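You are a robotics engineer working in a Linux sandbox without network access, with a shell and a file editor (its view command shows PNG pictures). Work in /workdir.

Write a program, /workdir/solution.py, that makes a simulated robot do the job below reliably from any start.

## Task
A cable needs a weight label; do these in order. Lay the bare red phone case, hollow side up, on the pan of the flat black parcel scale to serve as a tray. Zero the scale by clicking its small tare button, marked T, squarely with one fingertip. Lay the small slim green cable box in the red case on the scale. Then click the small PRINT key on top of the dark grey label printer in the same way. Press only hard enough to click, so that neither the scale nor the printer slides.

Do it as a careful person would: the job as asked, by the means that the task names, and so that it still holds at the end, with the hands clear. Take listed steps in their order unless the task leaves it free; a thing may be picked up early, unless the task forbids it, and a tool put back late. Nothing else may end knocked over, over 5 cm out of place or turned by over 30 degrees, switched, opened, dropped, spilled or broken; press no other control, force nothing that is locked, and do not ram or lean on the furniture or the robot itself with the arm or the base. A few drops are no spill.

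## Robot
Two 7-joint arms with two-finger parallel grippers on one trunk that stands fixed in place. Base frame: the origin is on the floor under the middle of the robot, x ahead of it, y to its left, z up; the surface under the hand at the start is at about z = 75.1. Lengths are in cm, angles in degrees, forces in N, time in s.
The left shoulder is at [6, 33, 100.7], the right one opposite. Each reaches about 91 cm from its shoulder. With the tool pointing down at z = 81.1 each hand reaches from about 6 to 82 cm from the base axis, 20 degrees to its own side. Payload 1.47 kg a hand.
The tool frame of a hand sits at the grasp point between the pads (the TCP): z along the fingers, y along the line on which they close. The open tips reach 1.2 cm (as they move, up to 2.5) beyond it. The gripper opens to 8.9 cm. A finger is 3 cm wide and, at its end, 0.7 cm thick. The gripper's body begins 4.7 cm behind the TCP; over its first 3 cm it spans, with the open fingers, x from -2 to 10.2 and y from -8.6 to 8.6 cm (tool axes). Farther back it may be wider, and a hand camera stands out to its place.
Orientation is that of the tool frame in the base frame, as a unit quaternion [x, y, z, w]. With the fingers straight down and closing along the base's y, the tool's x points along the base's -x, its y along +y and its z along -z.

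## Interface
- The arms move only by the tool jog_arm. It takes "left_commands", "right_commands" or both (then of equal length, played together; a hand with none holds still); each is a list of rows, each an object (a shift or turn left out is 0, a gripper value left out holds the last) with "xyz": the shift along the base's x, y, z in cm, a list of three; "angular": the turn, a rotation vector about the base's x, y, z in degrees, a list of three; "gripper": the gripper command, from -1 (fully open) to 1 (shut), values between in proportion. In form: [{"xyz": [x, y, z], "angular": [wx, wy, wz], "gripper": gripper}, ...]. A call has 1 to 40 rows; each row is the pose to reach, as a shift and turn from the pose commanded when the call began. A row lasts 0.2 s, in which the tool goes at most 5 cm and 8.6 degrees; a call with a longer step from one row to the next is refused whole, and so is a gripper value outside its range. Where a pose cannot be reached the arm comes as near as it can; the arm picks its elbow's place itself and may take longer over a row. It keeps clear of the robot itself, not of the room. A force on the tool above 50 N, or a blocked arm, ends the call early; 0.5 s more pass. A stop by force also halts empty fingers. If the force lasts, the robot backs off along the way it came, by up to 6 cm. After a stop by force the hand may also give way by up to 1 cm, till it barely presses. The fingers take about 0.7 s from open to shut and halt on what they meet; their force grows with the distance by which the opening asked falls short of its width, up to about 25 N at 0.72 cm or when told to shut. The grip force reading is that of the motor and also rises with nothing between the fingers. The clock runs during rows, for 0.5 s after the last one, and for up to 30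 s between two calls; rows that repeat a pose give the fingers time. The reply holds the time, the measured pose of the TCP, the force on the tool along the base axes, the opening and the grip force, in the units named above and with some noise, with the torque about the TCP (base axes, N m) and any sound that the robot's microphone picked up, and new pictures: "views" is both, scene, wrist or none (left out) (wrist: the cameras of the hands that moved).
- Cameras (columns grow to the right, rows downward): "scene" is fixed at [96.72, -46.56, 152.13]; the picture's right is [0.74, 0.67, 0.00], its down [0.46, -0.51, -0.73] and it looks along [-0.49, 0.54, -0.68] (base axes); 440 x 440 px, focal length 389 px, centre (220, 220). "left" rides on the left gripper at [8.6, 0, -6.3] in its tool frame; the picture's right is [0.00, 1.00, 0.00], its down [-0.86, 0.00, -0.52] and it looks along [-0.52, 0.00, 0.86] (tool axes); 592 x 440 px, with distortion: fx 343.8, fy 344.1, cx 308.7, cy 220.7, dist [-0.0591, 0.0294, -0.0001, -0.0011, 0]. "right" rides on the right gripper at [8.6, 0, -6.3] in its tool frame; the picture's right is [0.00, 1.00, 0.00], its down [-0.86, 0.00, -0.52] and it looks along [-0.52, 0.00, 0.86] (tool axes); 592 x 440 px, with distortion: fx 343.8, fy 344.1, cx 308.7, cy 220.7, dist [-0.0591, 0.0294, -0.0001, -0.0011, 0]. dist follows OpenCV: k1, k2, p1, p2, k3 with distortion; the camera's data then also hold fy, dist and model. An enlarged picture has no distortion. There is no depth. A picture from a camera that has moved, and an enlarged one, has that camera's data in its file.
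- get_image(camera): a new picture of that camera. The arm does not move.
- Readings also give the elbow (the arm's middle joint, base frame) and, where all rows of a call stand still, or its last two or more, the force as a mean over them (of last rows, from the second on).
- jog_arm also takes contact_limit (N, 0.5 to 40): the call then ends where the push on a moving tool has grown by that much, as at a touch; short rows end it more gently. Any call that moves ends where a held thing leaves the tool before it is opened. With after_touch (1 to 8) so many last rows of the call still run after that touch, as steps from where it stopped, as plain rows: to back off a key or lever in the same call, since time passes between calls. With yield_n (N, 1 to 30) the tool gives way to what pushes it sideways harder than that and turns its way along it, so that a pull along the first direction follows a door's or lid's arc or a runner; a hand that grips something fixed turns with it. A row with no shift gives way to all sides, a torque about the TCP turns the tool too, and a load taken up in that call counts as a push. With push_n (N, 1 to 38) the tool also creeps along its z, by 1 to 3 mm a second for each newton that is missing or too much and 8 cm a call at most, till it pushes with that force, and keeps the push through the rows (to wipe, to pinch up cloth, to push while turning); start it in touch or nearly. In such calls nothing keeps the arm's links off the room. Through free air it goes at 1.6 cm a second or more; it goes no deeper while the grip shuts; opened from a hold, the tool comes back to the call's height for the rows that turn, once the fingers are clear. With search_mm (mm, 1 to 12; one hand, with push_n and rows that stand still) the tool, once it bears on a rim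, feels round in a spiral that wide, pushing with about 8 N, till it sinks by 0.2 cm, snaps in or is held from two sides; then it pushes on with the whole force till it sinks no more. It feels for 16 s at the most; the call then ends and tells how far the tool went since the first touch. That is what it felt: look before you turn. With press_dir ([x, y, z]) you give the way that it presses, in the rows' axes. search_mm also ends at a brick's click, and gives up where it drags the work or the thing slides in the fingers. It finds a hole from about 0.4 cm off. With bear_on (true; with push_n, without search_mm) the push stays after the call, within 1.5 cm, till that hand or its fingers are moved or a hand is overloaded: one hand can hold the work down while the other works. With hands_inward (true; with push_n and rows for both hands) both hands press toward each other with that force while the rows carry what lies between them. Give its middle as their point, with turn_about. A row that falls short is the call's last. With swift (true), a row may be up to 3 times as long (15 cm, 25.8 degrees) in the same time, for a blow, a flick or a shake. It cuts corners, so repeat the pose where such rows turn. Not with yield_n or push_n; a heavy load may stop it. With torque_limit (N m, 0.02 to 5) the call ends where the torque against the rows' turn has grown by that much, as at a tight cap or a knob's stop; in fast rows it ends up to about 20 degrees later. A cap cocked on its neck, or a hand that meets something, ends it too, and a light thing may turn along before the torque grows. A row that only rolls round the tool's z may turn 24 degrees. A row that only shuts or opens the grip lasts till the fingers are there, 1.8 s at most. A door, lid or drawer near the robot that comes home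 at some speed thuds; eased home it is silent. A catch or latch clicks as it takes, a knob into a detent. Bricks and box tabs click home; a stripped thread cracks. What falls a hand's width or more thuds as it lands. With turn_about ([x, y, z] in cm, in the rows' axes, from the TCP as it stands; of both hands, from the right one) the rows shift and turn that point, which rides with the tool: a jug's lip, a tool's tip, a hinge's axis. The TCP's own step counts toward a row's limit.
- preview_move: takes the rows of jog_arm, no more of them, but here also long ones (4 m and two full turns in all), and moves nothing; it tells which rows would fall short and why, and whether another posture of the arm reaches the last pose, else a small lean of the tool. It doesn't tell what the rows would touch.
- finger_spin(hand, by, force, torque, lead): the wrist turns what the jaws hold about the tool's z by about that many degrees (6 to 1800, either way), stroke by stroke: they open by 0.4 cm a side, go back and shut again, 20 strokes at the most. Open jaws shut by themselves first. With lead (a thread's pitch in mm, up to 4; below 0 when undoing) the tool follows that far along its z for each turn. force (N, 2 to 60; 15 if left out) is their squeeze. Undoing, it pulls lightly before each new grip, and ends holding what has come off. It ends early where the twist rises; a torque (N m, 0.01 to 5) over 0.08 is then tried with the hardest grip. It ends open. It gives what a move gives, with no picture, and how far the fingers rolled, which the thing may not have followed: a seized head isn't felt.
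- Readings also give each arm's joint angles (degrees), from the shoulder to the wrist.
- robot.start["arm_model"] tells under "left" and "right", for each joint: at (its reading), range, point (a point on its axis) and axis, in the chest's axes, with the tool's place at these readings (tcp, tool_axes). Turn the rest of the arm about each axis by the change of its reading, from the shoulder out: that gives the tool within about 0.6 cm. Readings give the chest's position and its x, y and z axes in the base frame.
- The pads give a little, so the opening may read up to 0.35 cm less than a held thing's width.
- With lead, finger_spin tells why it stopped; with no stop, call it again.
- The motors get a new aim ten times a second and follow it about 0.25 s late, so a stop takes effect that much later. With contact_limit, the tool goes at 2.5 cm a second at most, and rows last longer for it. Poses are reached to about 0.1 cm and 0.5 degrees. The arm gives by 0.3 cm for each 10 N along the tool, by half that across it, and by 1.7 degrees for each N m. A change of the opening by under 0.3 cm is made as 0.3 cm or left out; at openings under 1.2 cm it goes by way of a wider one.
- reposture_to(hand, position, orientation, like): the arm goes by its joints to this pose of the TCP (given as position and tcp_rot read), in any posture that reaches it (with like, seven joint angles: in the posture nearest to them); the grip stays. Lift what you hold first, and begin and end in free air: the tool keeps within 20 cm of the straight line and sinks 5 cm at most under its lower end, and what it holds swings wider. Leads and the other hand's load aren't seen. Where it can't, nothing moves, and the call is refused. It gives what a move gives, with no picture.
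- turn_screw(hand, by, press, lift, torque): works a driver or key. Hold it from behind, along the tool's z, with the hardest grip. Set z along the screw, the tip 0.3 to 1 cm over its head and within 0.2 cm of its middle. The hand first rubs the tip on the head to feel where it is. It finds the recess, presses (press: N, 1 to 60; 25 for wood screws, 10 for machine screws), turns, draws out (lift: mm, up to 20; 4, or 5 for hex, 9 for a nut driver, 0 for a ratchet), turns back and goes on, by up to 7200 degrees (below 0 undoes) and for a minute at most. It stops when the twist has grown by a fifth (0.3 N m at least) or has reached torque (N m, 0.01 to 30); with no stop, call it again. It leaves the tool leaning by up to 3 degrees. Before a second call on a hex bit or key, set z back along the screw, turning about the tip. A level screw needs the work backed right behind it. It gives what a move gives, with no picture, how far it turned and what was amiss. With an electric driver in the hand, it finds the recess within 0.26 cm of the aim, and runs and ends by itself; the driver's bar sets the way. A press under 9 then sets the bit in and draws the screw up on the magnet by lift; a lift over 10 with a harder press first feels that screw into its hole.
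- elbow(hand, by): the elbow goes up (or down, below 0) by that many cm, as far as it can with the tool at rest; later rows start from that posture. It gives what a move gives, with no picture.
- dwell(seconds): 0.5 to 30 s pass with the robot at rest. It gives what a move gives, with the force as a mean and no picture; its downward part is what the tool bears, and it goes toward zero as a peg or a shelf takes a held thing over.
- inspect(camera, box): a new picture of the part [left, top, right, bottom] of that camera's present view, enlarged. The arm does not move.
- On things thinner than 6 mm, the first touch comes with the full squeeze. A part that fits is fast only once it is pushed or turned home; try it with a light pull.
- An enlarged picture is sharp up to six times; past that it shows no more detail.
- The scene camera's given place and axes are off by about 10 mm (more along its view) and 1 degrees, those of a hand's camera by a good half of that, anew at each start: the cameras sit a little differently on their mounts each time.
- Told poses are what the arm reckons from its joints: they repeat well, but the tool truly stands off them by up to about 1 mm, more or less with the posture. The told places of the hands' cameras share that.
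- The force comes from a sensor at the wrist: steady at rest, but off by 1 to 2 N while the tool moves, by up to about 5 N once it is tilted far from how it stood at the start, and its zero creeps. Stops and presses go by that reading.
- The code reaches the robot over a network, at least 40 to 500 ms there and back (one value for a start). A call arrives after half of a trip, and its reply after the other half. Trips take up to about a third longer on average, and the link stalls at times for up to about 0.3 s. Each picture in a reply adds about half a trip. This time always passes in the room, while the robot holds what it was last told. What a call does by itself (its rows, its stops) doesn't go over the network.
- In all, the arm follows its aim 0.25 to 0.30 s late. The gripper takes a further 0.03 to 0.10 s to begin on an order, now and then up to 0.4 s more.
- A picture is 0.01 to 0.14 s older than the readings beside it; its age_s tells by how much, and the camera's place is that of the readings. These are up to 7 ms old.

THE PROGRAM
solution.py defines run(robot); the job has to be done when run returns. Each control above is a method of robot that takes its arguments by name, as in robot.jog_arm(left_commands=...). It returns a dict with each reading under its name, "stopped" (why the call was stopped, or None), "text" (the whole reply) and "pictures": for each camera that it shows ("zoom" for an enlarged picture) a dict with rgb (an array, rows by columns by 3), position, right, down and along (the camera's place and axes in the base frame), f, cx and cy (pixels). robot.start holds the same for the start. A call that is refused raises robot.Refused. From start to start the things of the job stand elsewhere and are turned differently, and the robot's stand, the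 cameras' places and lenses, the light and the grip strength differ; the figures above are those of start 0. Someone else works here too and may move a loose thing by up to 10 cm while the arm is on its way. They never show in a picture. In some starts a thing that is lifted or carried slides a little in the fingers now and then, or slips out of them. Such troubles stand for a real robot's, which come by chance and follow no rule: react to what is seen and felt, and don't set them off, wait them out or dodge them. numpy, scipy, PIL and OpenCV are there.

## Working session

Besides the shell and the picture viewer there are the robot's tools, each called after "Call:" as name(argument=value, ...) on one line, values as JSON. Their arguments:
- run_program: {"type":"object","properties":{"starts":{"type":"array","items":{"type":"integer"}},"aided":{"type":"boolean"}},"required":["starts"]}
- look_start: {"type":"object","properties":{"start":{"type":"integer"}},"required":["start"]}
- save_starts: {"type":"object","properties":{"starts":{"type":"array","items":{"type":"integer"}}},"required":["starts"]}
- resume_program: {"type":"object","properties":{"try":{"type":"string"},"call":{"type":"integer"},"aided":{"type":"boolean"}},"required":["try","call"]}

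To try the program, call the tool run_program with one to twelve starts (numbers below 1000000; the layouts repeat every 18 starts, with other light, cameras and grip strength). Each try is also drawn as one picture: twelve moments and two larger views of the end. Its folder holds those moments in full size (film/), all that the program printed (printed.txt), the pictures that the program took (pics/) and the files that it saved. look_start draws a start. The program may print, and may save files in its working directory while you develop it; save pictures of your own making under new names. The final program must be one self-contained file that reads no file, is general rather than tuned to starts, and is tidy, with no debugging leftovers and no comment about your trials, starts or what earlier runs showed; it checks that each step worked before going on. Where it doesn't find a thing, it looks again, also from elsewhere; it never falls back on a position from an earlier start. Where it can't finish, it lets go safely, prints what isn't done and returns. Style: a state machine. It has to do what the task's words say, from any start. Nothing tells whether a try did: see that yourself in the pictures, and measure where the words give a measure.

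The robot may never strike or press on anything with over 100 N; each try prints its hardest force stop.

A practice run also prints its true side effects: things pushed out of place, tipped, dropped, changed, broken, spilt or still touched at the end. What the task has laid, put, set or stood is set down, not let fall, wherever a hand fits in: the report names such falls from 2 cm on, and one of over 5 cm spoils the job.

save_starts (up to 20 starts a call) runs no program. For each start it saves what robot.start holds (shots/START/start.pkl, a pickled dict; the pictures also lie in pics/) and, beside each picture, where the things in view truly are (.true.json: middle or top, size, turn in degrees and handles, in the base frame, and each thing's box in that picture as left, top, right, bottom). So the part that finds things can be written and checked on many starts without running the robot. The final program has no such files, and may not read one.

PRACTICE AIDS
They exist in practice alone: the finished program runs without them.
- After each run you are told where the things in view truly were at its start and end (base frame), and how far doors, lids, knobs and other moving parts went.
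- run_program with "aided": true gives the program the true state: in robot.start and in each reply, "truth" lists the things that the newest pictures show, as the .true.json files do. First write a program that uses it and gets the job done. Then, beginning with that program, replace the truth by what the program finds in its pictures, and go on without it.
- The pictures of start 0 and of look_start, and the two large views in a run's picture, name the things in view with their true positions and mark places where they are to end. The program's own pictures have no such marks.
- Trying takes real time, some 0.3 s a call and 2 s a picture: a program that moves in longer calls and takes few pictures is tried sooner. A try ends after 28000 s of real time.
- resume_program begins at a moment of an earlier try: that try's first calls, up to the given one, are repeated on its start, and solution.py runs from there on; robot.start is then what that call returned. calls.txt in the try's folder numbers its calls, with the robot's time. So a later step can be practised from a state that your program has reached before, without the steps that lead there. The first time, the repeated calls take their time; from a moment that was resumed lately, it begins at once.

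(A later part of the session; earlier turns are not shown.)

```bash
cd /workdir && sed -n 330,680p dev/core.py
```

```text
def red_masks(rgb):
    """Wide and strict masks of red, each with the deep red that pink never shows."""
    red, green, blue = cv2.split(rgb)
    excess = red - np.maximum(green, blue)
    reddish = (excess > 22) & (np.abs(blue - green) < 0.5 * excess) & without_fringe(excess)
    deep = reddish & (excess > 0.56 * red)
    return [(reddish & (excess > share * red), deep) for share in (0.3, 0.48)]


def green_masks(rgb):
    """Mask of green, with the strong yellowish green that teal never shows."""
    red, green, blue = cv2.split(rgb)
    greenish = ((green - red > 0.12 * green + 4) & (green - blue > 0.3 * green + 8)
                & without_fringe(green - blue))
    return [(greenish, greenish & (green - blue > 0.42 * green) & (green - red > 0.2 * green))]


# ---------------------------------------------------------------- scale and printer

class Device:
    """A machine with a pale display and a round key to the right of it.

    Its pose is that of the top of the key: x to the right, y to the back, z up.
    """

    KEY_HEIGHT, KEY_TRAVEL = 0.25, 0.2
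    DENSITY = 24

    def __init__(self, name, height, display, key_offset, mark, mark_size, bulk):
        self.name, self.height, self.display, self.key_offset = name, height, display, key_offset
        self.bulk = bulk          # blocks (least corner, greatest corner) to keep the idle finger off
        self.mark_size = mark_size
        ticks = np.arange(round(mark_size * self.DENSITY)) / self.DENSITY
        ticks -= ticks.mean()
        drawn = mark(*np.meshgrid(ticks, -ticks)).astype(np.float32)
        self.mark = self.strokes(cv2.GaussianBlur(drawn, (0, 0), 1.2))
        self.pose = None

    @staticmethod
    def strokes(patch):
        return cv2.GaussianBlur(patch, (0, 0), 1.0) - cv2.GaussianBlur(patch, (0, 0), 5.0)

    def displays(self, view, height):
        """Pale rectangles of the display's size: (misfit, middle, heading)."""
        for level in range(70, 251, 15):
            bright = (view.grey > level).astype(np.uint8)
            for contour in cv2.findContours(bright, cv2.RETR_LIST, cv2.CHAIN_APPROX_SIMPLE)[0]:
                if cv2.contourArea(contour) < 150:
                    continue
                points = view.on_plane(cv2.convexHull(contour), height)
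                middle, length, width, angle = bounding_rectangle(points)
                misfit = np.abs(np.subtract((length, width), self.display)).max()
                if misfit < 0.35 and cv2.contourArea(np.float32(points[:, :2])) > 0.9 * length * width:
                    yield misfit, np.array([*middle, height]), angle

    def find(self, view, counter):
        """The pose at which this view shows the display with the key's mark beside it, or None."""
        best, found, slack = 0.55, None, 0.375
        for misfit, middle, angle in self.displays(view, counter + self.height):
            for axes in turn('z', angle), turn('z', angle + 180):
                key = Pose(middle + axes @ [self.key_offset, 0, self.KEY_HEIGHT], axes)
                patch = view.patch(key, [self.mark_size + 2 * slack] * 2, self.DENSITY)
                scores = cv2.matchTemplate(self.strokes(patch), self.mark, cv2.TM_CCOEFF_NORMED)
                _, score, _, (column, row) = cv2.minMaxLoc(scores)
                if score - 0.3 * misfit > best:
                    at = key.point([column / self.DENSITY - slack, slack - row / self.DENSITY, 0])
                    best, found = score - 0.3 * misfit, Pose(at, turn('z', heading(at - middle)))
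        return found

    def text_width(self, view):
        """Width of the centred text on the display, or None where glare hides some of it."""
        middle = self.pose @ Pose(np.array([-self.key_offset, 0, -self.KEY_HEIGHT]), np.eye(3))
        patch = view.patch(middle, np.subtract(self.display, 0.5), self.DENSITY)
        darkest = cv2.GaussianBlur(patch, (0, 0), 0.8).min(axis=0)
        paper = np.percentile(patch, 75)
        contrast = paper - darkest.min()
        if contrast < 0.3 * paper:
            return None
        inked = np.flatnonzero(darkest < paper - 0.45 * contrast)
        left, right = (inked[[0, -1]] - (len(darkest) - 1) / 2) / self.DENSITY
        return right - left if abs(left + right) < 0.45 else None


class Scale(Device):
    PAN = Pose(np.array([-5.6, 10.3, -Device.KEY_HEIGHT]), np.eye(3))
    FOCUS = (-5.0, 7.0, 0.0)

    def __init__(self):
        super().__init__('scale', 1.8, (6.0, 2.4), 5.55, self.letter_t, 1.25,
                         [((-14.2, -2.5, -2.1), (3.0, 19.6, 2.0))])

    @staticmethod
    def letter_t(x, y):
        return (np.abs(y - 0.03) < 0.46) & (np.abs(x) < np.where(y > 0.31, 0.39, 0.1))

    def read(self, view):
        """'zero' for "0 g", 'loaded' for a weight of more digits, None if unreadable."""
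        width = self.text_width(view)
        if width is None or width < 2.5:
            return None
        return 'zero' if width < 3.4 else 'loaded'


class Printer(Device):
    LABEL_END = Pose(np.array([-2.7, -8.1, -5.25]), np.eye(3))
    FOCUS = (-2.5, -2.0, 0.0)

    def __init__(self):
        super().__init__('printer', 8.2, (4.6, 1.8), 4.4, self.ring, 2.25,
                         [((-7.9, -2.9, -8.5), (2.2, 12.0, 1.3)),
                          ((-6.2, -8.8, -8.5), (0.7, -2.9, -5.2))])

    @staticmethod
    def ring(x, y):
        return (np.abs(np.hypot(x, y) - 0.91) < 0.06) + 0.4 * ((np.abs(x) < 0.45) & (np.abs(y) < 0.1))

    def read(self, view):
        """'label' if a white label sticks out over the end of the chute, else 'empty'."""
        beyond = self.LABEL_END.shifted([0, -1.6, 0])
        label, counter = (view.patch(self.pose @ place, (4.4, 0.6), self.DENSITY)
                          for place in (self.LABEL_END, beyond))
        return 'label' if np.percentile(label, 70) > np.percentile(counter, 70) + 45 else 'empty'


# ---------------------------------------------------------------- arms

class Arm:
    """One arm with its gripper and camera.

    Attitudes are told by lean (of the fingers, away from the shoulder) and roll
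    (of the camera round the fingers, 0 on the side away from the shoulder).
    """

    def __init__(self, robot, name):
        self.robot, self.name = robot, name
        self.side = 1 if name == 'left' else -1
        self.shoulder = SHOULDER * [1, self.side, 1]
        self.reply = robot.start
        self.mount = Pose(np.zeros(3), np.eye(3))
        self.aim = self.pose      # as last commanded; rows count from it
        self.asked_opening = FULL_OPENING
        self.view = None          # the last picture, till the hand moves again

    @property
    def pose(self):
        return Pose(np.array(self.reply[self.name + '_position']),
                    Rotation.from_quat(self.reply[self.name + '_tcp_rot']).as_matrix())

    @property
    def opening(self):
        return self.reply[self.name + '_gripper_width']

    @property
    def holding(self):
        return self.opening > self.asked_opening + 0.08 and self.reply[self.name + '_gripper_force'] > 2

    def distance(self, point):
        return np.linalg.norm((point - self.shoulder)[:2])

    def attitude(self, point, lean, roll):
        outward = turn('z', heading(point - self.shoulder))
        return outward @ turn('y', -lean) @ turn('z', roll) @ FINGERS_DOWN

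    def own_side(self, x, y, z, lean, roll):
        """A pose told for the left arm, mirrored for the right one."""
        at = np.array([x, self.side * y, z], float)
        return Pose(at, self.attitude(at, lean, self.side * roll))

    def aimed_at(self, point, lean, roll, distance):
        axes = self.attitude(point, lean, roll)
        return Pose(point - axes @ (HAND_CAMERA + distance * HAND_CAMERA_AXIS), axes)

    def wrist(self, pose):
        """Where the wrist is, from the shoulder, with the tool at pose."""
        across = pose.local(self.shoulder) * [1, 1, 0]
        return pose.point(WRIST_ASIDE * across / np.linalg.norm(across) - WRIST_BACK * UP) - self.shoulder

    def stretch(self, pose):
        return np.linalg.norm(self.wrist(pose))

    def roll(self, pose):
        return heading(turn('z', -heading(pose.at - self.shoulder)) @ pose.axes[:, 0])

    def within_reach(self, pose):
        """The pose, drawn in level toward the shoulder as far as the arm's length demands."""
        wrist = self.wrist(pose)
        level = np.linalg.norm(wrist[:2])
        excess = level - np.sqrt(MAX_STRETCH ** 2 - wrist[2] ** 2)
        return pose.shifted(-max(0.0, excess) / level * wrist * [1, 1, 0])

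    def posture(self, pose):
        """Joint angles near pose with the elbow up and the arm in one upright plane."""
        wrist = self.wrist(pose)
        span = np.linalg.norm(wrist)
        cosines = [(UPPER_ARM ** 2 + span ** 2 - FOREARM ** 2) / (2 * UPPER_ARM * span),
                   (span ** 2 - UPPER_ARM ** 2 - FOREARM ** 2) / (2 * UPPER_ARM * FOREARM),
                   wrist[2] / span]
        lift, fold, slope = np.degrees(np.arccos(np.clip(cosines, -1, 1)))
        shoulder, elbow = slope - lift - UPPER_ARM_BEND, fold + ELBOW_BEND
        fingers = turn('z', -heading(wrist)) @ pose.axes[:, 2]
        hand = 180 - heading([-fingers[2], fingers[0]]) - shoulder - elbow
        return np.array([-self.side * heading(wrist), shoulder, 0, elbow, 0, hand,
                         self.side * self.roll(pose)])

    def arrived(self, goal):
        """Note the outcome of a move; tells whether it went through to goal."""
        through = (self.reply['stopped'] is None and 'out of reach' not in self.reply['text']
                   and np.linalg.norm(self.pose.at - goal.at) < 3)
        self.aim, self.view = goal if through else self.pose, None
        return through

    def swing_to(self, pose):
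        """Go to a pose in free air by the joints; tells whether the arm got there."""
        try:
            self.reply = self.robot.reposture_to(
                hand=self.name, position=pose.at.tolist(), like=self.posture(pose).tolist(),
                orientation=Rotation.from_matrix(pose.axes).as_quat().tolist())
        except self.robot.Refused:
            return False
        return self.arrived(pose)

    def rows(self, goals, step):
        """Rows for jog_arm that lead straight from one goal to the next."""
        start, last, rows = self.aim, self.aim, []
        for goal in goals:
            shift = goal.at - last.at
            spin = Rotation.from_matrix(goal.axes @ last.axes.T).as_rotvec(degrees=True)
            count = int(min(30, 1 + max(np.linalg.norm(shift) / step, np.linalg.norm(spin) / 6)))
            for share in np.arange(1, count + 1) / count:
                turned = Rotation.from_matrix(rotation(share * spin) @ last.axes @ start.axes.T)
                rows.append({'xyz': (last.at + share * shift - start.at).tolist(),
                             'angular': turned.as_rotvec(degrees=True).tolist()})
            last = goal
        return rows

    def can_follow(self, goals):
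        rows = self.rows(goals, 4.0)
        rows = rows[::-(1 + len(rows) // 40)][::-1]
        return 'fall short' not in self.robot.preview_move(**{self.name + '_commands': rows})['text']

    def jog(self, rows, goal, **options):
        self.reply = self.robot.jog_arm(**{self.name + '_commands': rows}, **options)
        return self.arrived(goal)

    def move_to(self, goal, step=2.5):
        if not self.jog(self.rows([goal], step), goal):
            raise Setback(self.reply['stopped'] or f'a pose is out of reach of the {self.name} hand')

    def feel_to(self, goal, step, force):
        """Go slowly toward goal; tells whether a touch ended the move."""
        return not self.jog(self.rows([goal], step), goal, contact_limit=force)

    def nudge_down(self, depth):
        """Sink a little and come to rest: (upward force on the tool, whether a click was heard)."""
        self.jog([{'xyz': [0, 0, -depth]}] * 2, self.aim.raised(-depth))
        force = self.reply.get(self.name + '_mean force', self.reply[self.name + '_wrist_force'])
        return force[2], 'click' in str(self.reply.get('heard', ''))

    def set_opening(self, opening):
        opening = min(opening, FULL_OPENING)
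        if opening != self.asked_opening:
            self.asked_opening = opening
            self.jog([{'gripper': 1 - 2 * opening / FULL_OPENING}] * 3, self.aim)

    def rise_to(self, height):
        rise = height - self.aim.at[2]
        if rise > 0.5:
            goals = [self.aim.raised(min(2.5, rise)), self.within_reach(self.aim.raised(rise))]
            self.jog(self.rows(goals, 2.0), goals[-1])

    def look(self):
        self.jog([{'xyz': [0, 0, 0]}], self.aim, views='wrist')
        self.view = View(self.reply['pictures'][self.name], self)
        return self.view


class Grasp(NamedTuple):
    arm: Arm
    thing: Thing
    hold: Pose      # the tool in the thing's frame
    goal: Pose      # where the thing is to lie


def grasps(arms, thing, goal):
    """Ways to take a thing across its width and bring it to goal, the easiest first."""
    pose, width = thing.seen.pose, thing.seen.size[1]
    options = []
    for arm, flip, end, pitch in itertools.product(arms, (0, 180), (0, 180), (0, 10, -10, 20, -20)):
        axes = turn('z', flip) @ turn('y', pitch) @ FINGERS_DOWN
        tips = thing.tip_gap + FINGER_WIDTH / 2 * abs(np.sin(np.radians(pitch)))
        hold = Pose(tips * UP - tip_reach(width) * axes[:, 2], axes)
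        lying = Pose(goal.at, goal.axes @ turn('z', end))
        take, leave = pose @ hold, lying @ hold
        rolls = np.array([arm.roll(take), arm.roll(leave)])
        far = max(arm.stretch(take.raised(5)), arm.stretch(leave.raised(3)))
        near = min(arm.stretch(take), arm.stretch(leave))
        if far < MAX_STRETCH and np.abs(rolls).max() < MAX_ROLL and np.ptp(rolls) < 120:
            cost = (20 * abs(pitch) + 100 * max(0, MIN_STRETCH - near) + 5 * far
                    + np.ptp(rolls) + 0.5 * np.abs(rolls).max())
            options.append((cost, Grasp(arm, thing, hold, lying)))
    return [grasp for _, grasp in sorted(options, key=lambda option: option[0])]


def presses(arms, device):
    """Ways to set one fingertip on a device's key, the most upright first: (arm, opening, pose).

    The outer finger of the open hand presses while the idle one hangs clear
    beside the device.  Where there is no room for that, the hand is shut and
    leans, so that only its lower finger touches.
    """
    key = device.pose
    for lean, arm in itertools.product(range(0, 70, 2), arms):
        rolls = (90,) if lean else (90, 60, 120, 30, 150, 0, -30, -60, -90, -120, -150)
        for opening, roll in itertools.product((FULL_OPENING, 8, 7, 6.5, 6, 5.5, 0), rolls):
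            axes, reach = arm.attitude(key.at, lean, roll), tip_reach(opening)
            fingertip = [0, opening / 2 + 0.2 if opening else -0.45, reach]
            pose = Pose(key.at - axes @ fingertip, axes)
            if arm.stretch(pose.raised(1)) > MAX_STRETCH:
                continue
            idle = corners(np.linspace(-0.5, 0.5, 5) * FINGER_WIDTH,
                           (-opening / 2, -opening / 2 - FINGER_THICKNESS), (reach,))
            idle = key.local(pose.raised(-device.KEY_TRAVEL).point(idle))
            room = min(np.linalg.norm(idle - np.clip(idle, *block), axis=1).min() for block in device.bulk)
            if room > 0.8 if opening else lean >= 20:
                yield arm, opening, pose


# ---------------------------------------------------------------- the job

class State(Enum):
    SURVEY = auto()
    TAKE_CASE = auto()
    LAY_CASE = auto()
    CHECK_CASE = auto()
    PRESS_TARE = auto()
    CHECK_TARE = auto()
    TAKE_BOX = auto()
    LAY_BOX = auto()
    CHECK_BOX = auto()
    PUT_BOX_BACK = auto()
    PRESS_PRINT = auto()
    CHECK_PRINT = auto()
    DONE = auto()


class Job:
    """The state machine: each state is the method of its name, which returns the next state."""

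    STEPS = ('lay the red case on the scale', 'zero the scale',
```

```bash
cd /workdir && sed -n 680,1100p dev/core.py; cat dev/wrap.py
```

```text
    STEPS = ('lay the red case on the scale', 'zero the scale',
             'lay the cable box in the case', 'print the label')
    AFTER_SETBACK = {State.LAY_CASE: State.CHECK_CASE, State.LAY_BOX: State.CHECK_BOX,
                     State.PRESS_TARE: State.CHECK_TARE, State.PRESS_PRINT: State.CHECK_PRINT}
    MAX_VISITS = 9
    KEY_FORCES = (6, 12, 22, 36)     # at which to give up waiting for the click, try by try
    LOOKS = ((31, 0, 27), (52, 0, 27), (25, 70, 28), (25, -70, 28), (5, 0, 30), (62, 0, 30), (40, 0, 38))
    SQUEEZE = 0.35        # opening asked, below a held thing's width
    CARRY_HEIGHT = 4.0    # of a carried thing over the counter
    FREE_HEIGHT = 12.0    # of the TCP over the counter, for moves by the joints

    def __init__(self, robot):
        self.robot = robot
        self.arms = [Arm(robot, 'right'), Arm(robot, 'left')]
        self.arm = self.arms[1]
        self.case = Thing('red case', [(16.4, 8.0, 1.1)], 1.1, red_masks, 0.9, 0.25)
        self.box = Thing('cable box', [(9.8, 3.0, 1.8), (9.8, 1.8, 3.0)], 0.05, green_masks, 1.6, 0.5)
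        self.scale, self.printer = Scale(), Printer()
        self.counter = NOMINAL_COUNTER
        self.grasp = None
        self.box_home = None
        self.taps = Counter()
        self.steps_done = 0

    def run(self):
        state, visits = State.SURVEY, Counter()
        while state is not State.DONE and visits[state] < self.MAX_VISITS:
            visits[state] += 1
            try:
                state = getattr(self, state.name.lower())()
            except (Setback, self.robot.Refused) as trouble:
                print(f'{state.name}: {trouble}')
                self.let_go()
                state = self.AFTER_SETBACK.get(state, state)
        self.park(self.arm)
        left = self.STEPS[self.steps_done:]
        print('Not done: ' + '; '.join(left) if left else 'Done: the cable is weighed and its label printed.')

    # States

    def survey(self):
        views, heights = [], []
        for arm in self.arms:
            own = list(self.views_from(arm, [arm.own_side(*place) for place in SURVEY_VIEWS]))
            arm.mount, height = calibrate(own)
            views += own
            heights.append(height)
        self.counter = np.mean(heights)
        for thing in self.case, self.box:
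            found = filter(None, (thing.find(view, self.counter) for view in views))
            thing.seen = max(found, key=lambda seen: seen.visible + seen.overlap, default=None)
        for device, view in itertools.product((self.scale, self.printer), views):
            device.pose = device.find(view, self.counter) or device.pose
        if self.scale.pose is None:
            self.read(self.scale)
        return State.TAKE_CASE

    def take_case(self):
        self.steps_done = 0
        self.take(self.case, self.pan())
        return State.LAY_CASE

    def lay_case(self):
        self.lay()
        return State.CHECK_CASE

    def check_case(self):
        self.locate(self.case)
        if self.case_on_pan():
            self.read(self.scale)
        if not self.case_on_pan():
            return State.TAKE_CASE
        self.steps_done = 1
        return State.PRESS_TARE

    def press_tare(self):
        self.press(self.scale)
        return State.CHECK_TARE

    def check_tare(self):
        reading = self.read(self.scale)
        self.locate(self.case)
        if not self.case_on_pan():
            return State.TAKE_CASE
        if reading != 'zero' or not self.taps[self.scale]:
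            return State.PRESS_TARE
        self.steps_done, self.taps[self.scale] = 2, 0
        return State.TAKE_BOX

    def take_box(self):
        self.steps_done = 2
        self.take(self.box, self.case_floor())
        return State.LAY_BOX

    def lay_box(self):
        self.lay()
        return State.CHECK_BOX

    def check_box(self):
        self.locate(self.box)
        self.locate(self.case)
        if not self.case_on_pan():
            return State.PUT_BOX_BACK
        if not self.box_in_case():
            return State.TAKE_BOX
        if self.read(self.scale) != 'loaded' or not self.case_on_pan():
            return State.PUT_BOX_BACK
        self.steps_done = 3
        return State.CHECK_PRINT

    def put_box_back(self):
        self.steps_done = 0
        self.take(self.box, self.box_home)
        self.lay()
        return State.CHECK_CASE

    def press_print(self):
        self.press(self.printer)
        return State.CHECK_PRINT

    def check_print(self):
        if self.read(self.printer) != 'label' or not self.taps[self.printer]:
            return State.PRESS_PRINT
        self.steps_done = 4
        return State.DONE

    # Where things belong

    def pan(self):
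        return self.scale.pose @ Scale.PAN

    def case_floor(self):
        case = self.case.seen.pose.levelled()
        return case.raised(self.pan().at[2] + 0.2 - case.at[2])

    def case_on_pan(self):
        case = self.pan().inverse() @ self.case.seen.pose
        return (np.linalg.norm(case.at[:2]) < 2.0 and abs(case.at[2]) < 0.9
                and abs(case.axes[1, 0]) < 0.3 and case.tilt < 10)

    def box_in_case(self):
        box = self.box.seen
        inside = self.case_floor().local(box.pose.point(self.box.shape(box.size)))
        room = np.array(self.case.seen.size[:2]) / 2 - 0.3
        return np.all(np.abs(inside[:, :2]) < room) and inside[:, 2].min() < 0.8

    # Looking

    def park(self, arm):
        arm.rise_to(self.counter + self.FREE_HEIGHT)
        arm.swing_to(arm.own_side(31, 58, 110, 0, 0))

    def swing(self, arm, pose):
        """Bring an arm to a pose in free air, with the other arm out of its way."""
        if arm is not self.arm:
            self.park(self.arm)
            self.arm = arm
        arm.rise_to(self.counter + self.FREE_HEIGHT)
        return arm.swing_to(pose)

    def views_from(self, arm, poses):
        for pose in poses:
            if MIN_STRETCH + 3 < arm.stretch(pose) < MAX_STRETCH and self.swing(arm, pose):
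                arm.set_opening(FULL_OPENING)
                yield arm.look()

    def views_of(self, point):
        """Fresh views: of the point from several sides if there is one, then of the whole counter."""
        if point is not None:
            if self.arm.view and np.linalg.norm((self.arm.view.camera.at - point)[:2]) < 10:
                yield self.arm.view
            arm = min(self.arms, key=lambda arm: arm.distance(point))
            if self.arm.distance(point) < 70:
                arm = self.arm
            yield from self.views_from(arm, [arm.aimed_at(point, *look) for look in self.LOOKS])
        for arm in sorted(self.arms, key=lambda arm: arm is not self.arm):
            yield from self.views_from(arm, [arm.own_side(*place) for place in SEARCH_VIEWS])

    def locate(self, thing):
        """Find the whole of a thing as it lies now; a glimpse elsewhere draws the eye there."""
        for _ in range(4):
            focus = thing.seen and thing.seen.pose.at
            for seen in filter(None, (thing.find(view, self.counter) for view in self.views_of(focus))):
                thing.seen = seen
                if focus is None or np.linalg.norm(seen.pose.at - focus) > (12 if seen.whole else 3):
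                    self.arm.view = None
                    break
                if seen.whole:
                    return
            else:
                break
        raise Setback(f'the {thing.name} was not found')

    def read(self, device):
        """Find a device as it stands now and read it; a glimpse elsewhere draws the eye there."""
        for _ in range(4):
            focus = device.pose and device.pose.point(device.FOCUS)
            for view in self.views_of(focus):
                pose = device.find(view, self.counter)
                if pose:
                    device.pose = pose
                    if focus is None or np.linalg.norm(pose.point(device.FOCUS) - focus) > 4:
                        break
                    reading = device.read(view)
                    if reading:
                        return reading
            else:
                break
        raise Setback(f'the {device.name} was not found or could not be read')

    # Handling

    def take(self, thing, goal):
        """Grip a thing across its width, in a way that lets the same hand lay it at goal."""
        self.locate(thing)
        thing.seen = thing.seen._replace(pose=self.resting(thing.seen.pose))
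        grasp = self.hover(thing, goal)
        arm, hold, size = grasp.arm, grasp.hold, thing.seen.size
        for height, opening in (4.5, FULL_OPENING), (size[2] + 0.6, size[1] + thing.spare):
            self.refine(thing, arm.look())
            tool = thing.seen.pose @ hold
            arm.set_opening(opening)
            arm.move_to(tool.shifted(height * thing.seen.pose.axes[:, 2]))
        if arm.feel_to(tool, 0.2, 3.0) and arm.pose.at[2] > tool.at[2] + 0.3 * size[2]:
            raise Setback(f'the fingers met something on their way round the {thing.name}')
        arm.set_opening(size[1] - self.SQUEEZE)
        self.grasp = grasp
        if not arm.holding:
            raise Setback(f'the fingers missed the {thing.name}')
        if thing is self.box and self.box_home is None:
            self.box_home = thing.seen.pose

    def resting(self, pose):
        """A measured pose without the slight tilt and height that are only noise."""
        if pose.tilt > 5:
            return pose
        above = pose.at[2] - self.counter
        return pose.levelled().raised(-above if above < 0.5 else 0)

    def hover(self, thing, goal):
        """Bring a hand over the thing for the first grasp that the arm can carry through."""
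        for grasp in grasps(self.arms, thing, goal)[:8]:
            arm, take, leave = grasp.arm, thing.seen.pose @ grasp.hold, grasp.goal @ grasp.hold
            if (self.swing(arm, arm.within_reach(take.raised(self.FREE_HEIGHT)))
                    and arm.can_follow([take, take.raised(4), leave.raised(2), leave])):
                return grasp
        raise Setback(f'no hand can bring the {thing.name} to its place')

    def refine(self, thing, view):
        """Sharpen a thing's pose with a closer view, unless it has been moved meanwhile."""
        before = thing.seen
        seen = thing.find(view, self.counter, (before.pose, before.size))
        ends = [[before.size[0] / 2, 0, 0], [-before.size[0] / 2, 0, 0]]
        if not seen or np.abs(seen.pose.point(ends) - before.pose.point(ends))[:, :2].max() > 0.6:
            thing.seen = thing.find(view, self.counter) or before
            raise Setback(f'the {thing.name} is not where it was')
        outlines = before.outlines + seen.outlines
        pose = thing.fit(outlines, seen.pose, seen.size)
        thing.seen = seen._replace(pose=self.resting(pose), outlines=outlines)

    def lay(self):
        """Carry the held thing low over the counter to its goal and set it down there."""
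        arm, thing, _, goal = self.grasp
        start = thing.seen.pose.levelled()
        height = max(self.counter + self.CARRY_HEIGHT, start.at[2] + 1.5)
        for place, step in (start, 1.2), (goal, 2.5):
            arm.move_to(place.raised(height - place.at[2]) @ self.grasp.hold, step)
            self.check_hold()
        arm.move_to(goal.raised(1.2) @ self.grasp.hold, 1.0)
        self.let_go()

    def check_hold(self):
        """Make sure that the thing is still held, and see how it sits in the fingers now."""
        arm, thing, hold, _ = self.grasp
        view = arm.look()
        if not arm.holding:
            raise Setback(f'the {thing.name} slipped out of the fingers')
        seen = thing.find(view, self.counter, (arm.pose @ hold.inverse(), thing.seen.size))
        if seen:
            slip = hold @ arm.pose.inverse() @ seen.pose
            pitch = np.degrees(np.arcsin(slip.axes[0, 2]))
            if np.linalg.norm(slip.at) > 0.4 or abs(pitch) > 4:
                slip = Pose(slip.at * [1, 0, 1], turn('y', pitch))
                self.grasp = self.grasp._replace(hold=slip.inverse() @ hold)

    def let_go(self):
        """Lower whatever is held till it bears, open the fingers and lift the hand clear."""
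        if self.grasp:
            arm, thing, hold, _ = self.grasp
            self.grasp = None
            while arm.holding:
                drop = (arm.pose @ hold.inverse()).at[2] - self.counter
                if drop < -0.2 or arm.feel_to(arm.aim.raised(-min(3.0, drop + 0.5)), 0.1, 2.0):
                    break
            thing.seen = thing.seen._replace(pose=arm.pose @ hold.inverse())
            arm.set_opening(thing.seen.size[1] + thing.spare)
        self.arm.rise_to(self.counter + self.FREE_HEIGHT)

    def press(self, device):
        """Push a device's key straight down with one fingertip, in small steps till it clicks."""
        arms = sorted(self.arms, key=lambda arm: arm is not self.arm)
        for arm, opening, pose in itertools.islice(presses(arms, device), 12):
            above = arm.within_reach(pose.raised(self.FREE_HEIGHT))
            if self.swing(arm, above) and arm.can_follow([pose.raised(1), pose.raised(-0.5)]):
                break
        else:
            raise Setback(f'no fingertip reaches the key of the {device.name}')
        arm.set_opening(opening)
        arm.move_to(arm.within_reach(pose.raised(3)))
        arm.move_to(pose.raised(0.6), 0.6)
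        limit = self.KEY_FORCES[min(self.taps[device], len(self.KEY_FORCES) - 1)]
        self.taps[device] += 1
        free, _ = arm.nudge_down(0.15)
        for _ in range(30):
            force, clicked = arm.nudge_down(0.15)
            if clicked or force - free > limit or arm.pose.at[2] < pose.at[2] - 1.0:
                break
        if clicked:
            arm.nudge_down(0.12)    # the rest of the key's travel
        else:
            print(f'no click from the {device.name} at {force - free:.1f} N')
        arm.move_to(pose.raised(1))
        arm.move_to(above)


def run(robot):
    Job(robot).run()


# ---- development wrapper
import pickle as _pk, time as _tm
np.set_printoptions(precision=2,suppress=True,linewidth=200)
class _Log:
    def __init__(s,r): s.r=r; s.start=r.start; s.Refused=r.Refused; s.log=[('start',{},r.start)]; s.txt=open('trace.txt','w')
    def say(s,*a): print(*a,file=s.txt,flush=True)
    def __getattr__(s,n):
        def f(**k):
            try: l=getattr(s.r,n)(**k)
            except s.r.Refused as e:
                s.say('   REFUSED',n,e); s.log.append((n,k,str(e))); raise
            s.log.append((n,k,l))
            h=k.get('hand') or ('left' if 'left_commands' in k else 'right')
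            if n=='preview_move': s.say('   %d preview'%(len(s.log)-1),l['text'][:200])
            elif h+'_position' in l:
                s.say('   %d'%(len(s.log)-1),n[:3],h[0],'t',l['t'],l[h+'_position'],[round(v) for v in l[h+'_joint angles']],'F',l[h+'_wrist_force'],'w',l[h+'_gripper_width'],l[h+'_gripper_force'],'PIC' if l.get('pictures') else '','CL' if 'contact_limit' in k else '',(l['stopped'] or '')[:110],{a:b for a,b in l.items() if a not in s.start and 'allow' not in a and 'mean' not in a and 'stopped' not in a} or '')
            return l
        return f
def _P(p): return None if p is None else '%s yaw %.1f tilt %.1f'%(p.at,heading(p.axes[:,0]),p.tilt)
def run(robot):
    L=_Log(robot); job=Job(L); t0=_tm.time()
    def hook(o,n,show):
        g=getattr(o,n)
        def f(*a,**k):
            try: r=g(*a,**k)
            except Setback as e:
                if n.upper() in State.__members__: L.say('SETBACK',n,e)
                raise
            L.say(show(r)); return r
        setattr(o,n,f)
    for s in State:
        if s is not State.DONE: hook(job,s.name.lower(),lambda r,s=s:'STATE %s -> %s'%(s.name,r.name))
    hook(job,'survey',lambda r:'SURVEYED counter %.2f'%job.counter)
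    hook(job,'refine',lambda r:' refined case %s | box %s'%(_P(job.case.seen and job.case.seen.pose),_P(job.box.seen and job.box.seen.pose)))
    hook(job,'check_hold',lambda r:' hold %s'%_P(job.grasp.hold))
    for t in job.case,job.box: hook(t,'find',lambda r,t=t:' find %s %s'%(t.name,r and '%s %s ov %.2f vis %.2f'%(_P(r.pose),r.size,r.overlap,r.visible)))
    for t in job.scale,job.printer:
        hook(t,'find',lambda r,t=t:' find %s %s'%(t.name,_P(r))); hook(t,'read',lambda r,t=t:' read %s %s'%(t.name,r))
    try: job.run()
    finally:
        L.say('real',_tm.time()-t0)
        _pk.dump({'log':L.log,'mount':{a.name:tuple(a.mount) for a in job.arms},'counter':job.counter},open('log.pkl','wb'))
```

```bash
cd /workdir && ls runs/006_start19 runs/006_start19/pics | head -80; grep -n "" runs/006_start19/trace.txt | sed -n '/TAKE_BOX/,$p' | cut -c1-210 | head -150
```

```text
runs/006_start19:
calls.txt
film
film.png
log.pkl
pics
printed.txt
solution.py
trace.txt

runs/006_start19/pics:
000_left.json
000_left.png
000_right.json
000_right.png
000_scene.json
000_scene.png
004_right.json
004_right.png
006_right.json
006_right.png
009_right.json
009_right.png
011_right.json
011_right.png
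014_right.json
014_right.png
018_left.json
018_left.png
021_left.json
021_left.png
024_left.json
024_left.png
026_left.json
026_left.png
029_left.json
029_left.png
032_left.json
032_left.png
037_right.json
037_right.png
039_right.json
039_right.png
046_right.json
046_right.png
048_right.json
048_right.png
057_right.json
057_right.png
059_right.json
059_right.png
062_right.json
062_right.png
080_right.json
080_right.png
082_right.json
082_right.png
085_right.json
085_right.png
088_left.json
088_left.png
092_left.json
092_left.png
094_left.json
094_left.png
105_left.json
105_left.png
109_left.json
109_left.png
111_left.json
111_left.png
123_left.json
123_left.png
125_left.json
125_left.png
128_left.json
128_left.png
131_left.json
131_left.png
133_left.json
131:STATE CHECK_TARE -> TAKE_BOX
132:   67 rep r t 121.2 [30.94, -58.0, 110.05] [-44, -24, -1, 118, 0, 85, 0] F [0.0, -0.5, -0.1] w 8.88 0.1    
133:   68 rep l t 123.0 [38.4, 33.88, 94.82] [-2, -32, 0, 151, 0, 56, 0] F [0.0, 0.1, 0.1] w 8.88 0.0    
134:   69 jog l t 124.0 [38.5, 33.88, 94.8] [-2, -32, 0, 151, 0, 56, 0] F [-0.3, 0.0, 0.2] w 8.88 0.1 PIC   
135: find cable box [33.17 33.85 74.81] yaw 171.0 tilt 0.3 (9.8, 3.0, 1.8) ov 0.96 vis 1.00
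136:   70 rep l t 125.4 [33.16, 33.9, 90.09] [-1, -37, -1, 160, 0, 56, -11] F [-0.1, 0.1, 0.3] w 8.88 0.1    
137:   71 preview every row is in reach
138:   72 jog l t 126.8 [33.18, 33.9, 90.1] [-1, -37, -1, 160, 0, 56, -11] F [-0.2, 0.0, 0.3] w 8.88 0.1 PIC   
139: find cable box [33.32 33.89 74.96] yaw 171.1 tilt 0.5 (9.8, 3.0, 1.8) ov 0.97 vis 1.00
140: refined case [43.75 -8.86 76.84] yaw 88.1 tilt 0.3 | box [33.41 33.85 75.15] yaw 171.1 tilt 0.0
141:   73 jog l t 128.5 [33.43, 33.85, 82.57] [-1, -24, 0, 166, 0, 38, -10] F [-0.2, 0.1, 0.3] w 8.88 0.0    
142:   74 jog l t 129.6 [33.42, 33.85, 82.59] [-1, -24, 0, 166, 0, 38, -10] F [-0.1, 0.0, 0.1] w 8.88 0.1 PIC   
143: find cable box [33.27 33.85 74.97] yaw 171.0 tilt 0.4 (9.8, 3.0, 1.8) ov 0.98 vis 1.00
144: refined case [43.75 -8.86 76.84] yaw 88.1 tilt 0.3 | box [33.34 33.84 75.15] yaw 171.0 tilt 0.0
145:   75 jog l t 131.6 [33.43, 33.85, 82.6] [-1, -24, 0, 166, 0, 38, -10] F [-0.1, -0.1, 0.2] w 4.56 0.1    
146:   76 jog l t 132.6 [33.34, 33.84, 80.5] [-1, -20, 0, 168, 0, 32, -10] F [-0.2, 0.0, 0.2] w 4.56 0.0    
147:   77 jog l t 136.0 [33.32, 33.84, 78.08] [-1, -14, 0, 168, 0, 26, -10] F [0.1, -0.1, 0.1] w 4.56 0.0  CL  
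148:   78 jog l t 137.9 [33.33, 33.84, 78.09] [-1, -14, 0, 168, 0, 26, -10] F [0.0, -0.1, 0.3] w 2.67 0.0    
149:SETBACK take_box the fingers missed the cable box
150:   79 jog l t 139.5 [33.33, 33.84, 78.09] [-1, -14, 0, 168, 0, 26, -10] F [-0.1, -0.1, 0.3] w 4.56 0.3    
151:   80 jog l t 141.5 [33.32, 33.81, 87.19] [-1, -32, 0, 163, 0, 50, -10] F [0.0, -0.4, 0.0] w 4.56 0.1    
152:   81 rep l t 143.6 [38.51, 33.99, 95.04] [-2, -32, 0, 150, 0, 57, 0] F [-0.4, -0.2, -0.1] w 4.56 0.0    
153:   82 jog l t 145.4 [38.51, 34.01, 95.03] [-2, -32, 0, 150, 0, 57, 0] F [-0.2, -0.2, -0.1] w 8.88 0.0    
154:   83 jog l t 146.4 [38.51, 34.01, 95.03] [-2, -32, 0, 150, 0, 57, 0] F [0.0, -0.1, -0.2] w 8.88 0.0 PIC   
155: find cable box [37.35 39.43 74.51] yaw 170.7 tilt 0.5 (9.8, 3.0, 1.8) ov 0.98 vis 1.00
156:   84 rep l t 148.8 [37.38, 39.43, 90.14] [-11, -25, -1, 152, 0, 53, -21] F [-0.2, -0.1, 0.0] w 8.88 0.1    
157:   85 preview every row is in reach
158:   86 jog l t 150.1 [37.37, 39.43, 90.13] [-11, -25, -1, 152, 0, 53, -21] F [-0.3, 0.1, 0.0] w 8.88 0.1 PIC   
159: find cable box [37.55 39.28 74.88] yaw 170.8 tilt 0.6 (9.8, 3.0, 1.8) ov 0.96 vis 1.00
160: refined case [43.75 -8.86 76.84] yaw 88.1 tilt 0.3 | box [37.59 39.36 75.15] yaw 170.7 tilt 0.0
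161:   87 jog l t 151.9 [37.57, 39.32, 82.64] [-10, -14, -1, 157, 0, 36, -20] F [-0.2, 0.1, -0.1] w 8.88 0.0    
162:   88 jog l t 153.0 [37.55, 39.32, 82.66] [-10, -14, -1, 158, 0, 36, -20] F [-0.1, 0.1, 0.0] w 8.88 0.1 PIC   
163: find cable box [37.56 39.31 74.96] yaw 170.7 tilt 0.4 (9.8, 3.0, 1.8) ov 0.98 vis 1.00
164: refined case [43.75 -8.86 76.84] yaw 88.1 tilt 0.3 | box [37.61 39.33 75.15] yaw 170.7 tilt 0.0
165:   89 jog l t 155.0 [37.55, 39.32, 82.66] [-10, -14, -1, 158, 0, 36, -20] F [-0.2, 0.2, 0.0] w 4.63 0.0    
166:   90 jog l t 156.0 [37.56, 39.29, 80.45] [-10, -10, -1, 158, 0, 31, -20] F [-0.3, 0.1, -0.3] w 4.63 0.1    
167:   91 jog l t 159.4 [37.64, 39.29, 78.14] [-10, -5, -1, 159, 0, 26, -20] F [-0.3, 0.2, 0.1] w 4.63 0.1  CL  
168:   92 jog l t 161.2 [37.65, 39.29, 78.16] [-10, -5, -1, 159, 0, 26, -21] F [-0.2, 0.2, 0.1] w 2.95 8.0    
169:STATE TAKE_BOX -> LAY_BOX
170:   93 jog l t 163.1 [37.66, 39.3, 82.12] [-10, -13, -1, 158, 0, 35, -20] F [-0.2, 0.0, -0.1] w 2.67 0.2   stopped in row 4 (left hand): the held thing left the tool; the commanded pose is now the measured o
171:SETBACK lay_box stopped in row 4 (left hand): the held thing left the tool; the commanded pose is now the measured one
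172:   94 jog l t 164.8 [37.63, 39.28, 82.13] [-10, -13, -1, 158, 0, 35, -20] F [-0.1, 0.1, -0.1] w 4.61 0.0    
173:   95 jog l t 166.4 [37.68, 39.32, 87.17] [-10, -20, -1, 154, 0, 46, -20] F [-0.2, 0.0, -0.3] w 4.61 0.1    
174:   96 rep l t 168.8 [31.06, 43.55, 96.06] [-24, -67, -3, 172, 4, 50, 53] F [0.0, -0.5, -0.1] w 4.61 0.0    
175:   97 jog l t 170.7 [31.06, 43.55, 96.05] [-24, -67, -3, 172, 4, 50, 53] F [-0.3, -0.3, -0.1] w 8.88 0.0    
176:   98 jog l t 171.7 [31.06, 43.55, 96.05] [-24, -67, -3, 172, 4, 50, 53] F [-0.1, -0.1, -0.1] w 8.88 0.0 PIC   
177: find cable box [37.68 39.09 74.73] yaw 171.2 tilt 0.3 (9.8, 3.0, 1.8) ov 0.98 vis 1.00
178:   99 rep l t 175.1 [41.08, -5.78, 94.04] [44, -3, 4, 139, 2, 14, -1] F [-0.2, -0.2, -0.1] w 8.88 0.1    
179:   100 jog l t 176.9 [41.03, -5.86, 94.05] [44, -3, 4, 139, 1, 14, -1] F [-0.1, -0.3, -0.2] w 8.88 0.0 PIC   
180: find red case [43.69 -8.8  76.74] yaw 88.0 tilt 0.6 (16.4, 8.0, 1.1) ov 0.98 vis 1.00
181:STATE CHECK_BOX -> TAKE_BOX
182:   101 rep l t 180.0 [42.8, 40.06, 94.63] [-10, -21, -1, 142, 0, 53, 0] F [-0.2, -0.1, 0.0] w 8.88 0.0    
183:   102 jog l t 181.1 [42.8, 40.06, 94.63] [-10, -21, -1, 142, 0, 53, 0] F [-0.2, -0.2, -0.2] w 8.88 0.0 PIC   
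184: find cable box [37.5  39.17 74.97] yaw 171.2 tilt 1.0 (9.8, 3.0, 1.8) ov 0.98 vis 1.00
185:   103 rep l t 182.7 [37.5, 39.11, 90.07] [-10, -24, -1, 152, 0, 52, -20] F [0.1, 0.1, 0.0] w 8.88 0.0    
186:   104 preview every row is in reach
187:   105 jog l t 184.8 [37.46, 39.14, 90.1] [-10, -25, -1, 152, 0, 52, -20] F [0.0, -0.1, 0.0] w 8.88 0.0 PIC   
188: find cable box [37.52 39.25 74.9 ] yaw 171.1 tilt 0.6 (9.8, 3.0, 1.8) ov 0.97 vis 1.00
189: refined case [43.69 -8.8  76.74] yaw 88.0 tilt 0.6 | box [37.61 39.18 75.15] yaw 171.3 tilt 0.0
190:   106 jog l t 186.6 [37.62, 39.16, 82.58] [-10, -14, -1, 158, 0, 36, -20] F [0.0, 0.1, 0.1] w 8.88 0.0    
191:   107 jog l t 187.6 [37.6, 39.16, 82.6] [-10, -14, -1, 158, 0, 36, -20] F [-0.1, 0.0, 0.0] w 8.88 0.1 PIC   
192: find cable box [37.51 39.27 74.95] yaw 171.1 tilt 0.2 (9.8, 3.0, 1.8) ov 0.98 vis 1.00
193: refined case [43.69 -8.8  76.74] yaw 88.0 tilt 0.6 | box [37.59 39.19 75.15] yaw 171.2 tilt 0.0
194:   108 jog l t 189.6 [37.6, 39.16, 82.6] [-10, -14, -1, 158, 0, 36, -20] F [-0.2, -0.1, 0.0] w 4.63 0.0    
195:   109 jog l t 190.6 [37.57, 39.17, 80.49] [-10, -10, -1, 158, 0, 31, -20] F [-0.3, 0.1, -0.3] w 4.63 0.1    
196:   110 jog l t 194.1 [37.57, 39.22, 78.11] [-10, -5, -1, 159, 0, 26, -20] F [-0.1, 0.2, -0.1] w 4.63 0.1  CL  
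197:   111 jog l t 195.7 [37.58, 39.22, 78.12] [-10, -5, -1, 159, 0, 26, -20] F [-0.2, -0.1, 0.4] w 2.95 7.5    
198:STATE TAKE_BOX -> LAY_BOX
199:   112 jog l t 197.6 [37.57, 39.15, 82.16] [-10, -13, -1, 158, 0, 35, -20] F [-0.2, 0.0, -0.2] w 2.67 0.0   stopped in row 4 (left hand): the held thing left the tool; the commanded pose is now the measured
200:SETBACK lay_box stopped in row 4 (left hand): the held thing left the tool; the commanded pose is now the measured one
201:   113 jog l t 199.4 [37.57, 39.15, 82.15] [-10, -13, -1, 158, 0, 35, -20] F [-0.2, -0.1, -0.2] w 4.61 0.0    
202:   114 jog l t 201.0 [37.54, 39.14, 87.12] [-10, -21, -1, 155, 0, 46, -19] F [-0.5, -0.1, -0.2] w 4.61 0.1    
203:   115 rep l t 203.4 [30.97, 43.51, 96.04] [-24, -67, -3, 172, 4, 51, 53] F [-0.3, -0.1, -0.1] w 4.61 0.0    
204:   116 jog l t 205.3 [30.99, 43.51, 96.06] [-24, -67, -3, 172, 4, 51, 53] F [-0.2, -0.2, -0.1] w 8.88 0.1    
205:   117 jog l t 206.3 [30.99, 43.51, 96.06] [-24, -67, -3, 172, 4, 51, 53] F [-0.3, -0.2, -0.2] w 8.88 0.0 PIC   
206: find cable box [37.59 39.16 74.91] yaw 170.4 tilt 0.5 (9.8, 3.0, 1.8) ov 0.98 vis 1.00
207:   118 rep l t 209.7 [40.96, -5.7, 93.9] [45, -4, 3, 139, 1, 13, 0] F [0.0, -0.1, -0.2] w 8.88 0.1    
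208:   119 jog l t 211.5 [40.95, -5.7, 93.9] [45, -4, 3, 139, 1, 13, 0] F [-0.1, -0.2, -0.2] w 8.88 0.1 PIC   
209: find red case [43.68 -8.81 76.69] yaw 88.0 tilt 0.4 (16.4, 8.0, 1.1) ov 0.98 vis 1.00
210:STATE CHECK_BOX -> TAKE_BOX
211:   120 rep l t 214.6 [42.7, 40.12, 94.85] [-10, -21, -1, 142, 0, 54, 0] F [0.1, -0.1, -0.2] w 8.88 0.0    
212:   121 jog l t 216.4 [42.7, 40.13, 94.85] [-10, -21, -1, 142, 0, 54, 0] F [-0.1, 0.1, -0.2] w 8.88 0.1 PIC   
213: find cable box [37.44 39.15 74.92] yaw 170.8 tilt 1.6 (9.8, 3.0, 1.8) ov 0.98 vis 1.00
214:   122 rep l t 218.0 [37.41, 39.16, 90.13] [-11, -25, 0, 152, 0, 52, -20] F [0.0, 0.1, 0.1] w 8.88 0.1    
215:   123 preview every row is in reach
216:   124 jog l t 219.3 [37.44, 39.17, 90.14] [-11, -24, 0, 152, 0, 53, -20] F [0.2, 0.1, 0.0] w 8.88 0.0 PIC   
217: find cable box [37.51 39.29 74.92] yaw 170.5 tilt 0.9 (9.8, 3.0, 1.8) ov 0.97 vis 1.00
218: refined case [43.68 -8.81 76.69] yaw 88.0 tilt 0.4 | box [37.6  39.19 75.15] yaw 170.7 tilt 0.0
219:   125 jog l t 221.2 [37.59, 39.2, 82.55] [-10, -13, 0, 158, -1, 36, -20] F [0.0, 0.1, -0.2] w 8.88 0.0    
220:   126 jog l t 222.2 [37.56, 39.2, 82.58] [-11, -14, 0, 158, -1, 36, -20] F [-0.1, 0.0, -0.1] w 8.88 0.1 PIC   
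221: find cable box [37.46 39.25 74.92] yaw 170.4 tilt 0.4 (9.8, 3.0, 1.8) ov 0.97 vis 1.00
222: refined case [43.68 -8.81 76.69] yaw 88.0 tilt 0.4 | box [37.55 39.19 75.15] yaw 170.6 tilt 0.0
223:   127 jog l t 224.2 [37.57, 39.2, 82.58] [-10, -14, 0, 158, -1, 36, -20] F [0.0, -0.1, 0.0] w 4.56 0.0    
224:   128 jog l t 225.2 [37.46, 39.17, 80.47] [-10, -10, -1, 159, -1, 31, -20] F [-0.3, 0.0, -0.5] w 4.56 0.0    
225:   129 jog l t 228.6 [37.57, 39.17, 78.07] [-10, -5, -1, 159, -1, 26, -20] F [-0.4, 0.1, 0.2] w 4.56 0.1  CL  
226:   130 jog l t 230.5 [37.57, 39.17, 78.07] [-10, -5, -1, 159, -1, 26, -20] F [-0.3, 0.0, 0.1] w 2.95 7.2    
227:STATE TAKE_BOX -> LAY_BOX
228:   131 jog l t 232.1 [37.47, 39.18, 82.13] [-10, -13, -1, 158, -1, 35, -20] F [0.0, 0.0, -0.6] w 2.95 7.3    
229:   132 jog l t 233.1 [37.47, 39.18, 82.1] [-10, -13, -1, 158, -1, 35, -20] F [0.1, -0.1, -0.5] w 2.95 7.3 PIC   
230: find cable box [37.35 39.23 78.97] yaw 170.3 tilt 0.7 (9.8, 3.0, 1.8) ov 0.99 vis 0.83
231: hold [0.   0.   2.95] yaw 180.0 tilt 0.0
232:   133 jog l t 238.1 [43.69, -8.72, 82.08] [26, 30, 25, 105, -16, 49, -33] F [0.3, 0.3, -0.6] w 2.95 6.9    
233:   134 jog l t 239.1 [43.63, -8.8, 82.06] [26, 30, 25, 105, -16, 49, -33] F [0.0, 0.0, -0.4] w 2.95 8.0 PIC   
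234: find cable box [43.63 -8.61 78.91] yaw 88.3 tilt 1.1 (9.8, 3.0, 1.8) ov 0.99 vis 0.83
235: hold [0.   0.   2.95] yaw 180.0 tilt 0.0
236:   135 jog l t 240.3 [43.63, -8.81, 81.32] [26, 31, 24, 105, -17, 48, -33] F [0.0, 0.1, -0.5] w 2.95 7.2    
237:   136 jog l t 244.0 [43.66, -8.83, 80.01] [27, 32, 24, 105, -18, 46, -32] F [-0.2, 0.1, 0.1] w 2.95 7.6  CL stopped in row 15 (left hand): the force on the tool changed by as much as was asked; the command
238:   137 jog l t 245.6 [43.66, -8.83, 80.01] [27, 32, 24, 105, -18, 46, -32] F [0.0, 0.2, -0.1] w 4.61 0.0    
239:   138 jog l t 247.5 [43.63, -8.78, 87.18] [25, 25, 26, 102, -14, 55, -35] F [-0.1, 0.2, -0.2] w 4.63 0.0    
240:STATE LAY_BOX -> CHECK_BOX
241:   139 rep l t 249.3 [40.97, -5.71, 94.24] [39, -4, 9, 139, 2, 14, -1] F [-0.1, 0.0, -0.1] w 4.63 0.1    
242:   140 jog l t 251.1 [40.92, -5.84, 94.25] [39, -4, 9, 139, 2, 14, -1] F [-0.2, 0.0, -0.3] w 8.88 0.0    
243:   141 jog l t 252.2 [40.92, -5.84, 94.25] [39, -4, 9, 139, 2, 14, -1] F [-0.2, -0.1, -0.2] w 8.88 0.1 PIC   
244: find cable box [43.66 -8.73 76.84] yaw 88.3 tilt 1.8 (9.8, 3.0, 1.8) ov 0.98 vis 1.00
245: find red case [43.66 -8.79 76.68] yaw 88.0 tilt 0.2 (16.4, 8.0, 1.1) ov 0.99 vis 1.00
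246: find scale None
247:   142 rep l t 253.6 [37.89, -6.26, 94.34] [49, -7, 2, 142, 0, 14, 0] F [-0.1, 0.0, -0.3] w 8.88 0.0    
248:   143 jog l t 254.6 [37.86, -6.28, 94.33] [49, -7, 2, 142, 0, 14, 0] F [0.0, 0.0, -0.3] w 8.88 0.1 PIC   
249: find scale None
250:   144 rep l t 256.7 [34.14, -1.7, 91.7] [51, -7, 0, 167, 0, -32, 0] F [-0.3, -0.2, -0.1] w 8.88 0.1    
251:   145 jog l t 257.7 [34.17, -1.68, 91.8] [51, -7, 0, 167, 0, -32, 0] F [-0.3, -0.1, -0.3] w 8.88 0.1 PIC   
252: find scale [ 33.17 -14.05  77.2 ] yaw -91.8 tilt 0.0
253: read scale loaded
254:STATE CHECK_BOX -> CHECK_PRINT
255:   146 rep l t 260.9 [77.42, 9.7, 100.78] [19, 35, -2, 74, 1, 40, -1] F [-0.5, -0.3, -0.3] w 8.88 0.0    
256:   147 jog l t 261.9 [77.38, 9.66, 100.77] [19, 35, -2, 74, 1, 40, -1] F [-0.4, -0.2, -0.3] w 8.88 0.2 PIC   
257: find printer [83.21  5.8  83.6 ] yaw -91.8 tilt 0.0
258: read printer empty
259:STATE CHECK_PRINT -> PRESS_PRINT
260:   148 rep l t 265.0 [76.96, 8.05, 95.74] [20, 55, -2, 40, 2, 71, 89] F [-0.3, -0.2, -0.4] w 8.88 0.1    
261:   149 preview every row is in reach
262:   150 jog l t 267.1 [78.68, 7.44, 86.66] [20, 64, -2, 40, 2, 63, 89] F [-0.4, -0.1, -0.6] w 8.88 0.0    
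263:   151 jog l t 268.9 [78.65, 7.43, 84.29] [20, 64, -2, 43, 2, 59, 89] F [-0.3, -0.1, -0.2] w 8.88 0.1    
264:   152 jog l t 270.1 [78.69, 7.42, 84.08] [20, 64, -2, 43, 2, 59, 89] F [-0.4, -0.2, -0.1] w 8.88 0.0    
265:   153 jog l t 271.4 [78.66, 7.41, 83.92] [20, 64, -2, 43, 2, 59, 89] F [-0.4, -0.1, -0.1] w 8.88 0.0    
266:   154 jog l t 272.6 [78.68, 7.4, 83.84] [20, 64, -2, 43, 2, 59, 89] F [-0.3, -0.2, -0.1] w 8.88 0.0    
267:   155 jog l t 273.8 [78.7, 7.41, 83.62] [20, 65, -2, 43, 2, 59, 89] F [-0.3, -0.2, -0.2] w 8.88 0.1    
268:   156 jog l t 275.1 [78.7, 7.39, 83.53] [20, 65, -2, 43, 2, 58, 89] F [-0.3, -0.3, -0.2] w 8.88 0.0    
269:   157 jog l t 276.4 [78.7, 7.39, 83.43] [20, 64, -2, 43, 2, 58, 89] F [-0.8, -0.1, 0.8] w 8.88 0.1    {'heard': 'click'}
270:   158 jog l t 277.6 [78.74, 7.38, 83.28] [20, 65, -2, 43, 2, 58, 89] F [-1.1, 0.1, 1.8] w 8.88 0.3    
271:   159 jog l t 278.8 [78.6, 7.44, 84.59] [20, 64, -2, 43, 2, 60, 89] F [-0.7, -0.2, -0.4] w 8.88 0.0    
272:   160 jog l t 280.7 [76.93, 8.04, 95.71] [20, 55, -2, 40, 2, 71, 89] F [-0.2, -0.2, 0.0] w 8.88 0.1    
273:STATE PRESS_PRINT -> CHECK_PRINT
274:   161 rep l t 283.5 [77.41, 9.69, 100.79] [18, 35, 0, 74, -1, 40, 0] F [-0.4, -0.2, -0.6] w 8.88 0.1    
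275:   162 jog l t 284.5 [77.42, 9.68, 100.77] [18, 35, 0, 74, -1, 40, 0] F [-0.5, -0.3, -0.4] w 8.88 0.1 PIC   
276: find printer [83.2   5.82 83.6 ] yaw -92.1 tilt 0.0
277: read printer label
278:STATE CHECK_PRINT -> DONE
279:   163 rep l t 287.1 [30.93, 58.0, 110.04] [-44, -24, -1, 118, 0, 85, 0] F [-0.4, 0.0, -0.2] w 8.88 0.0    
280:real 240.6966724395752
```

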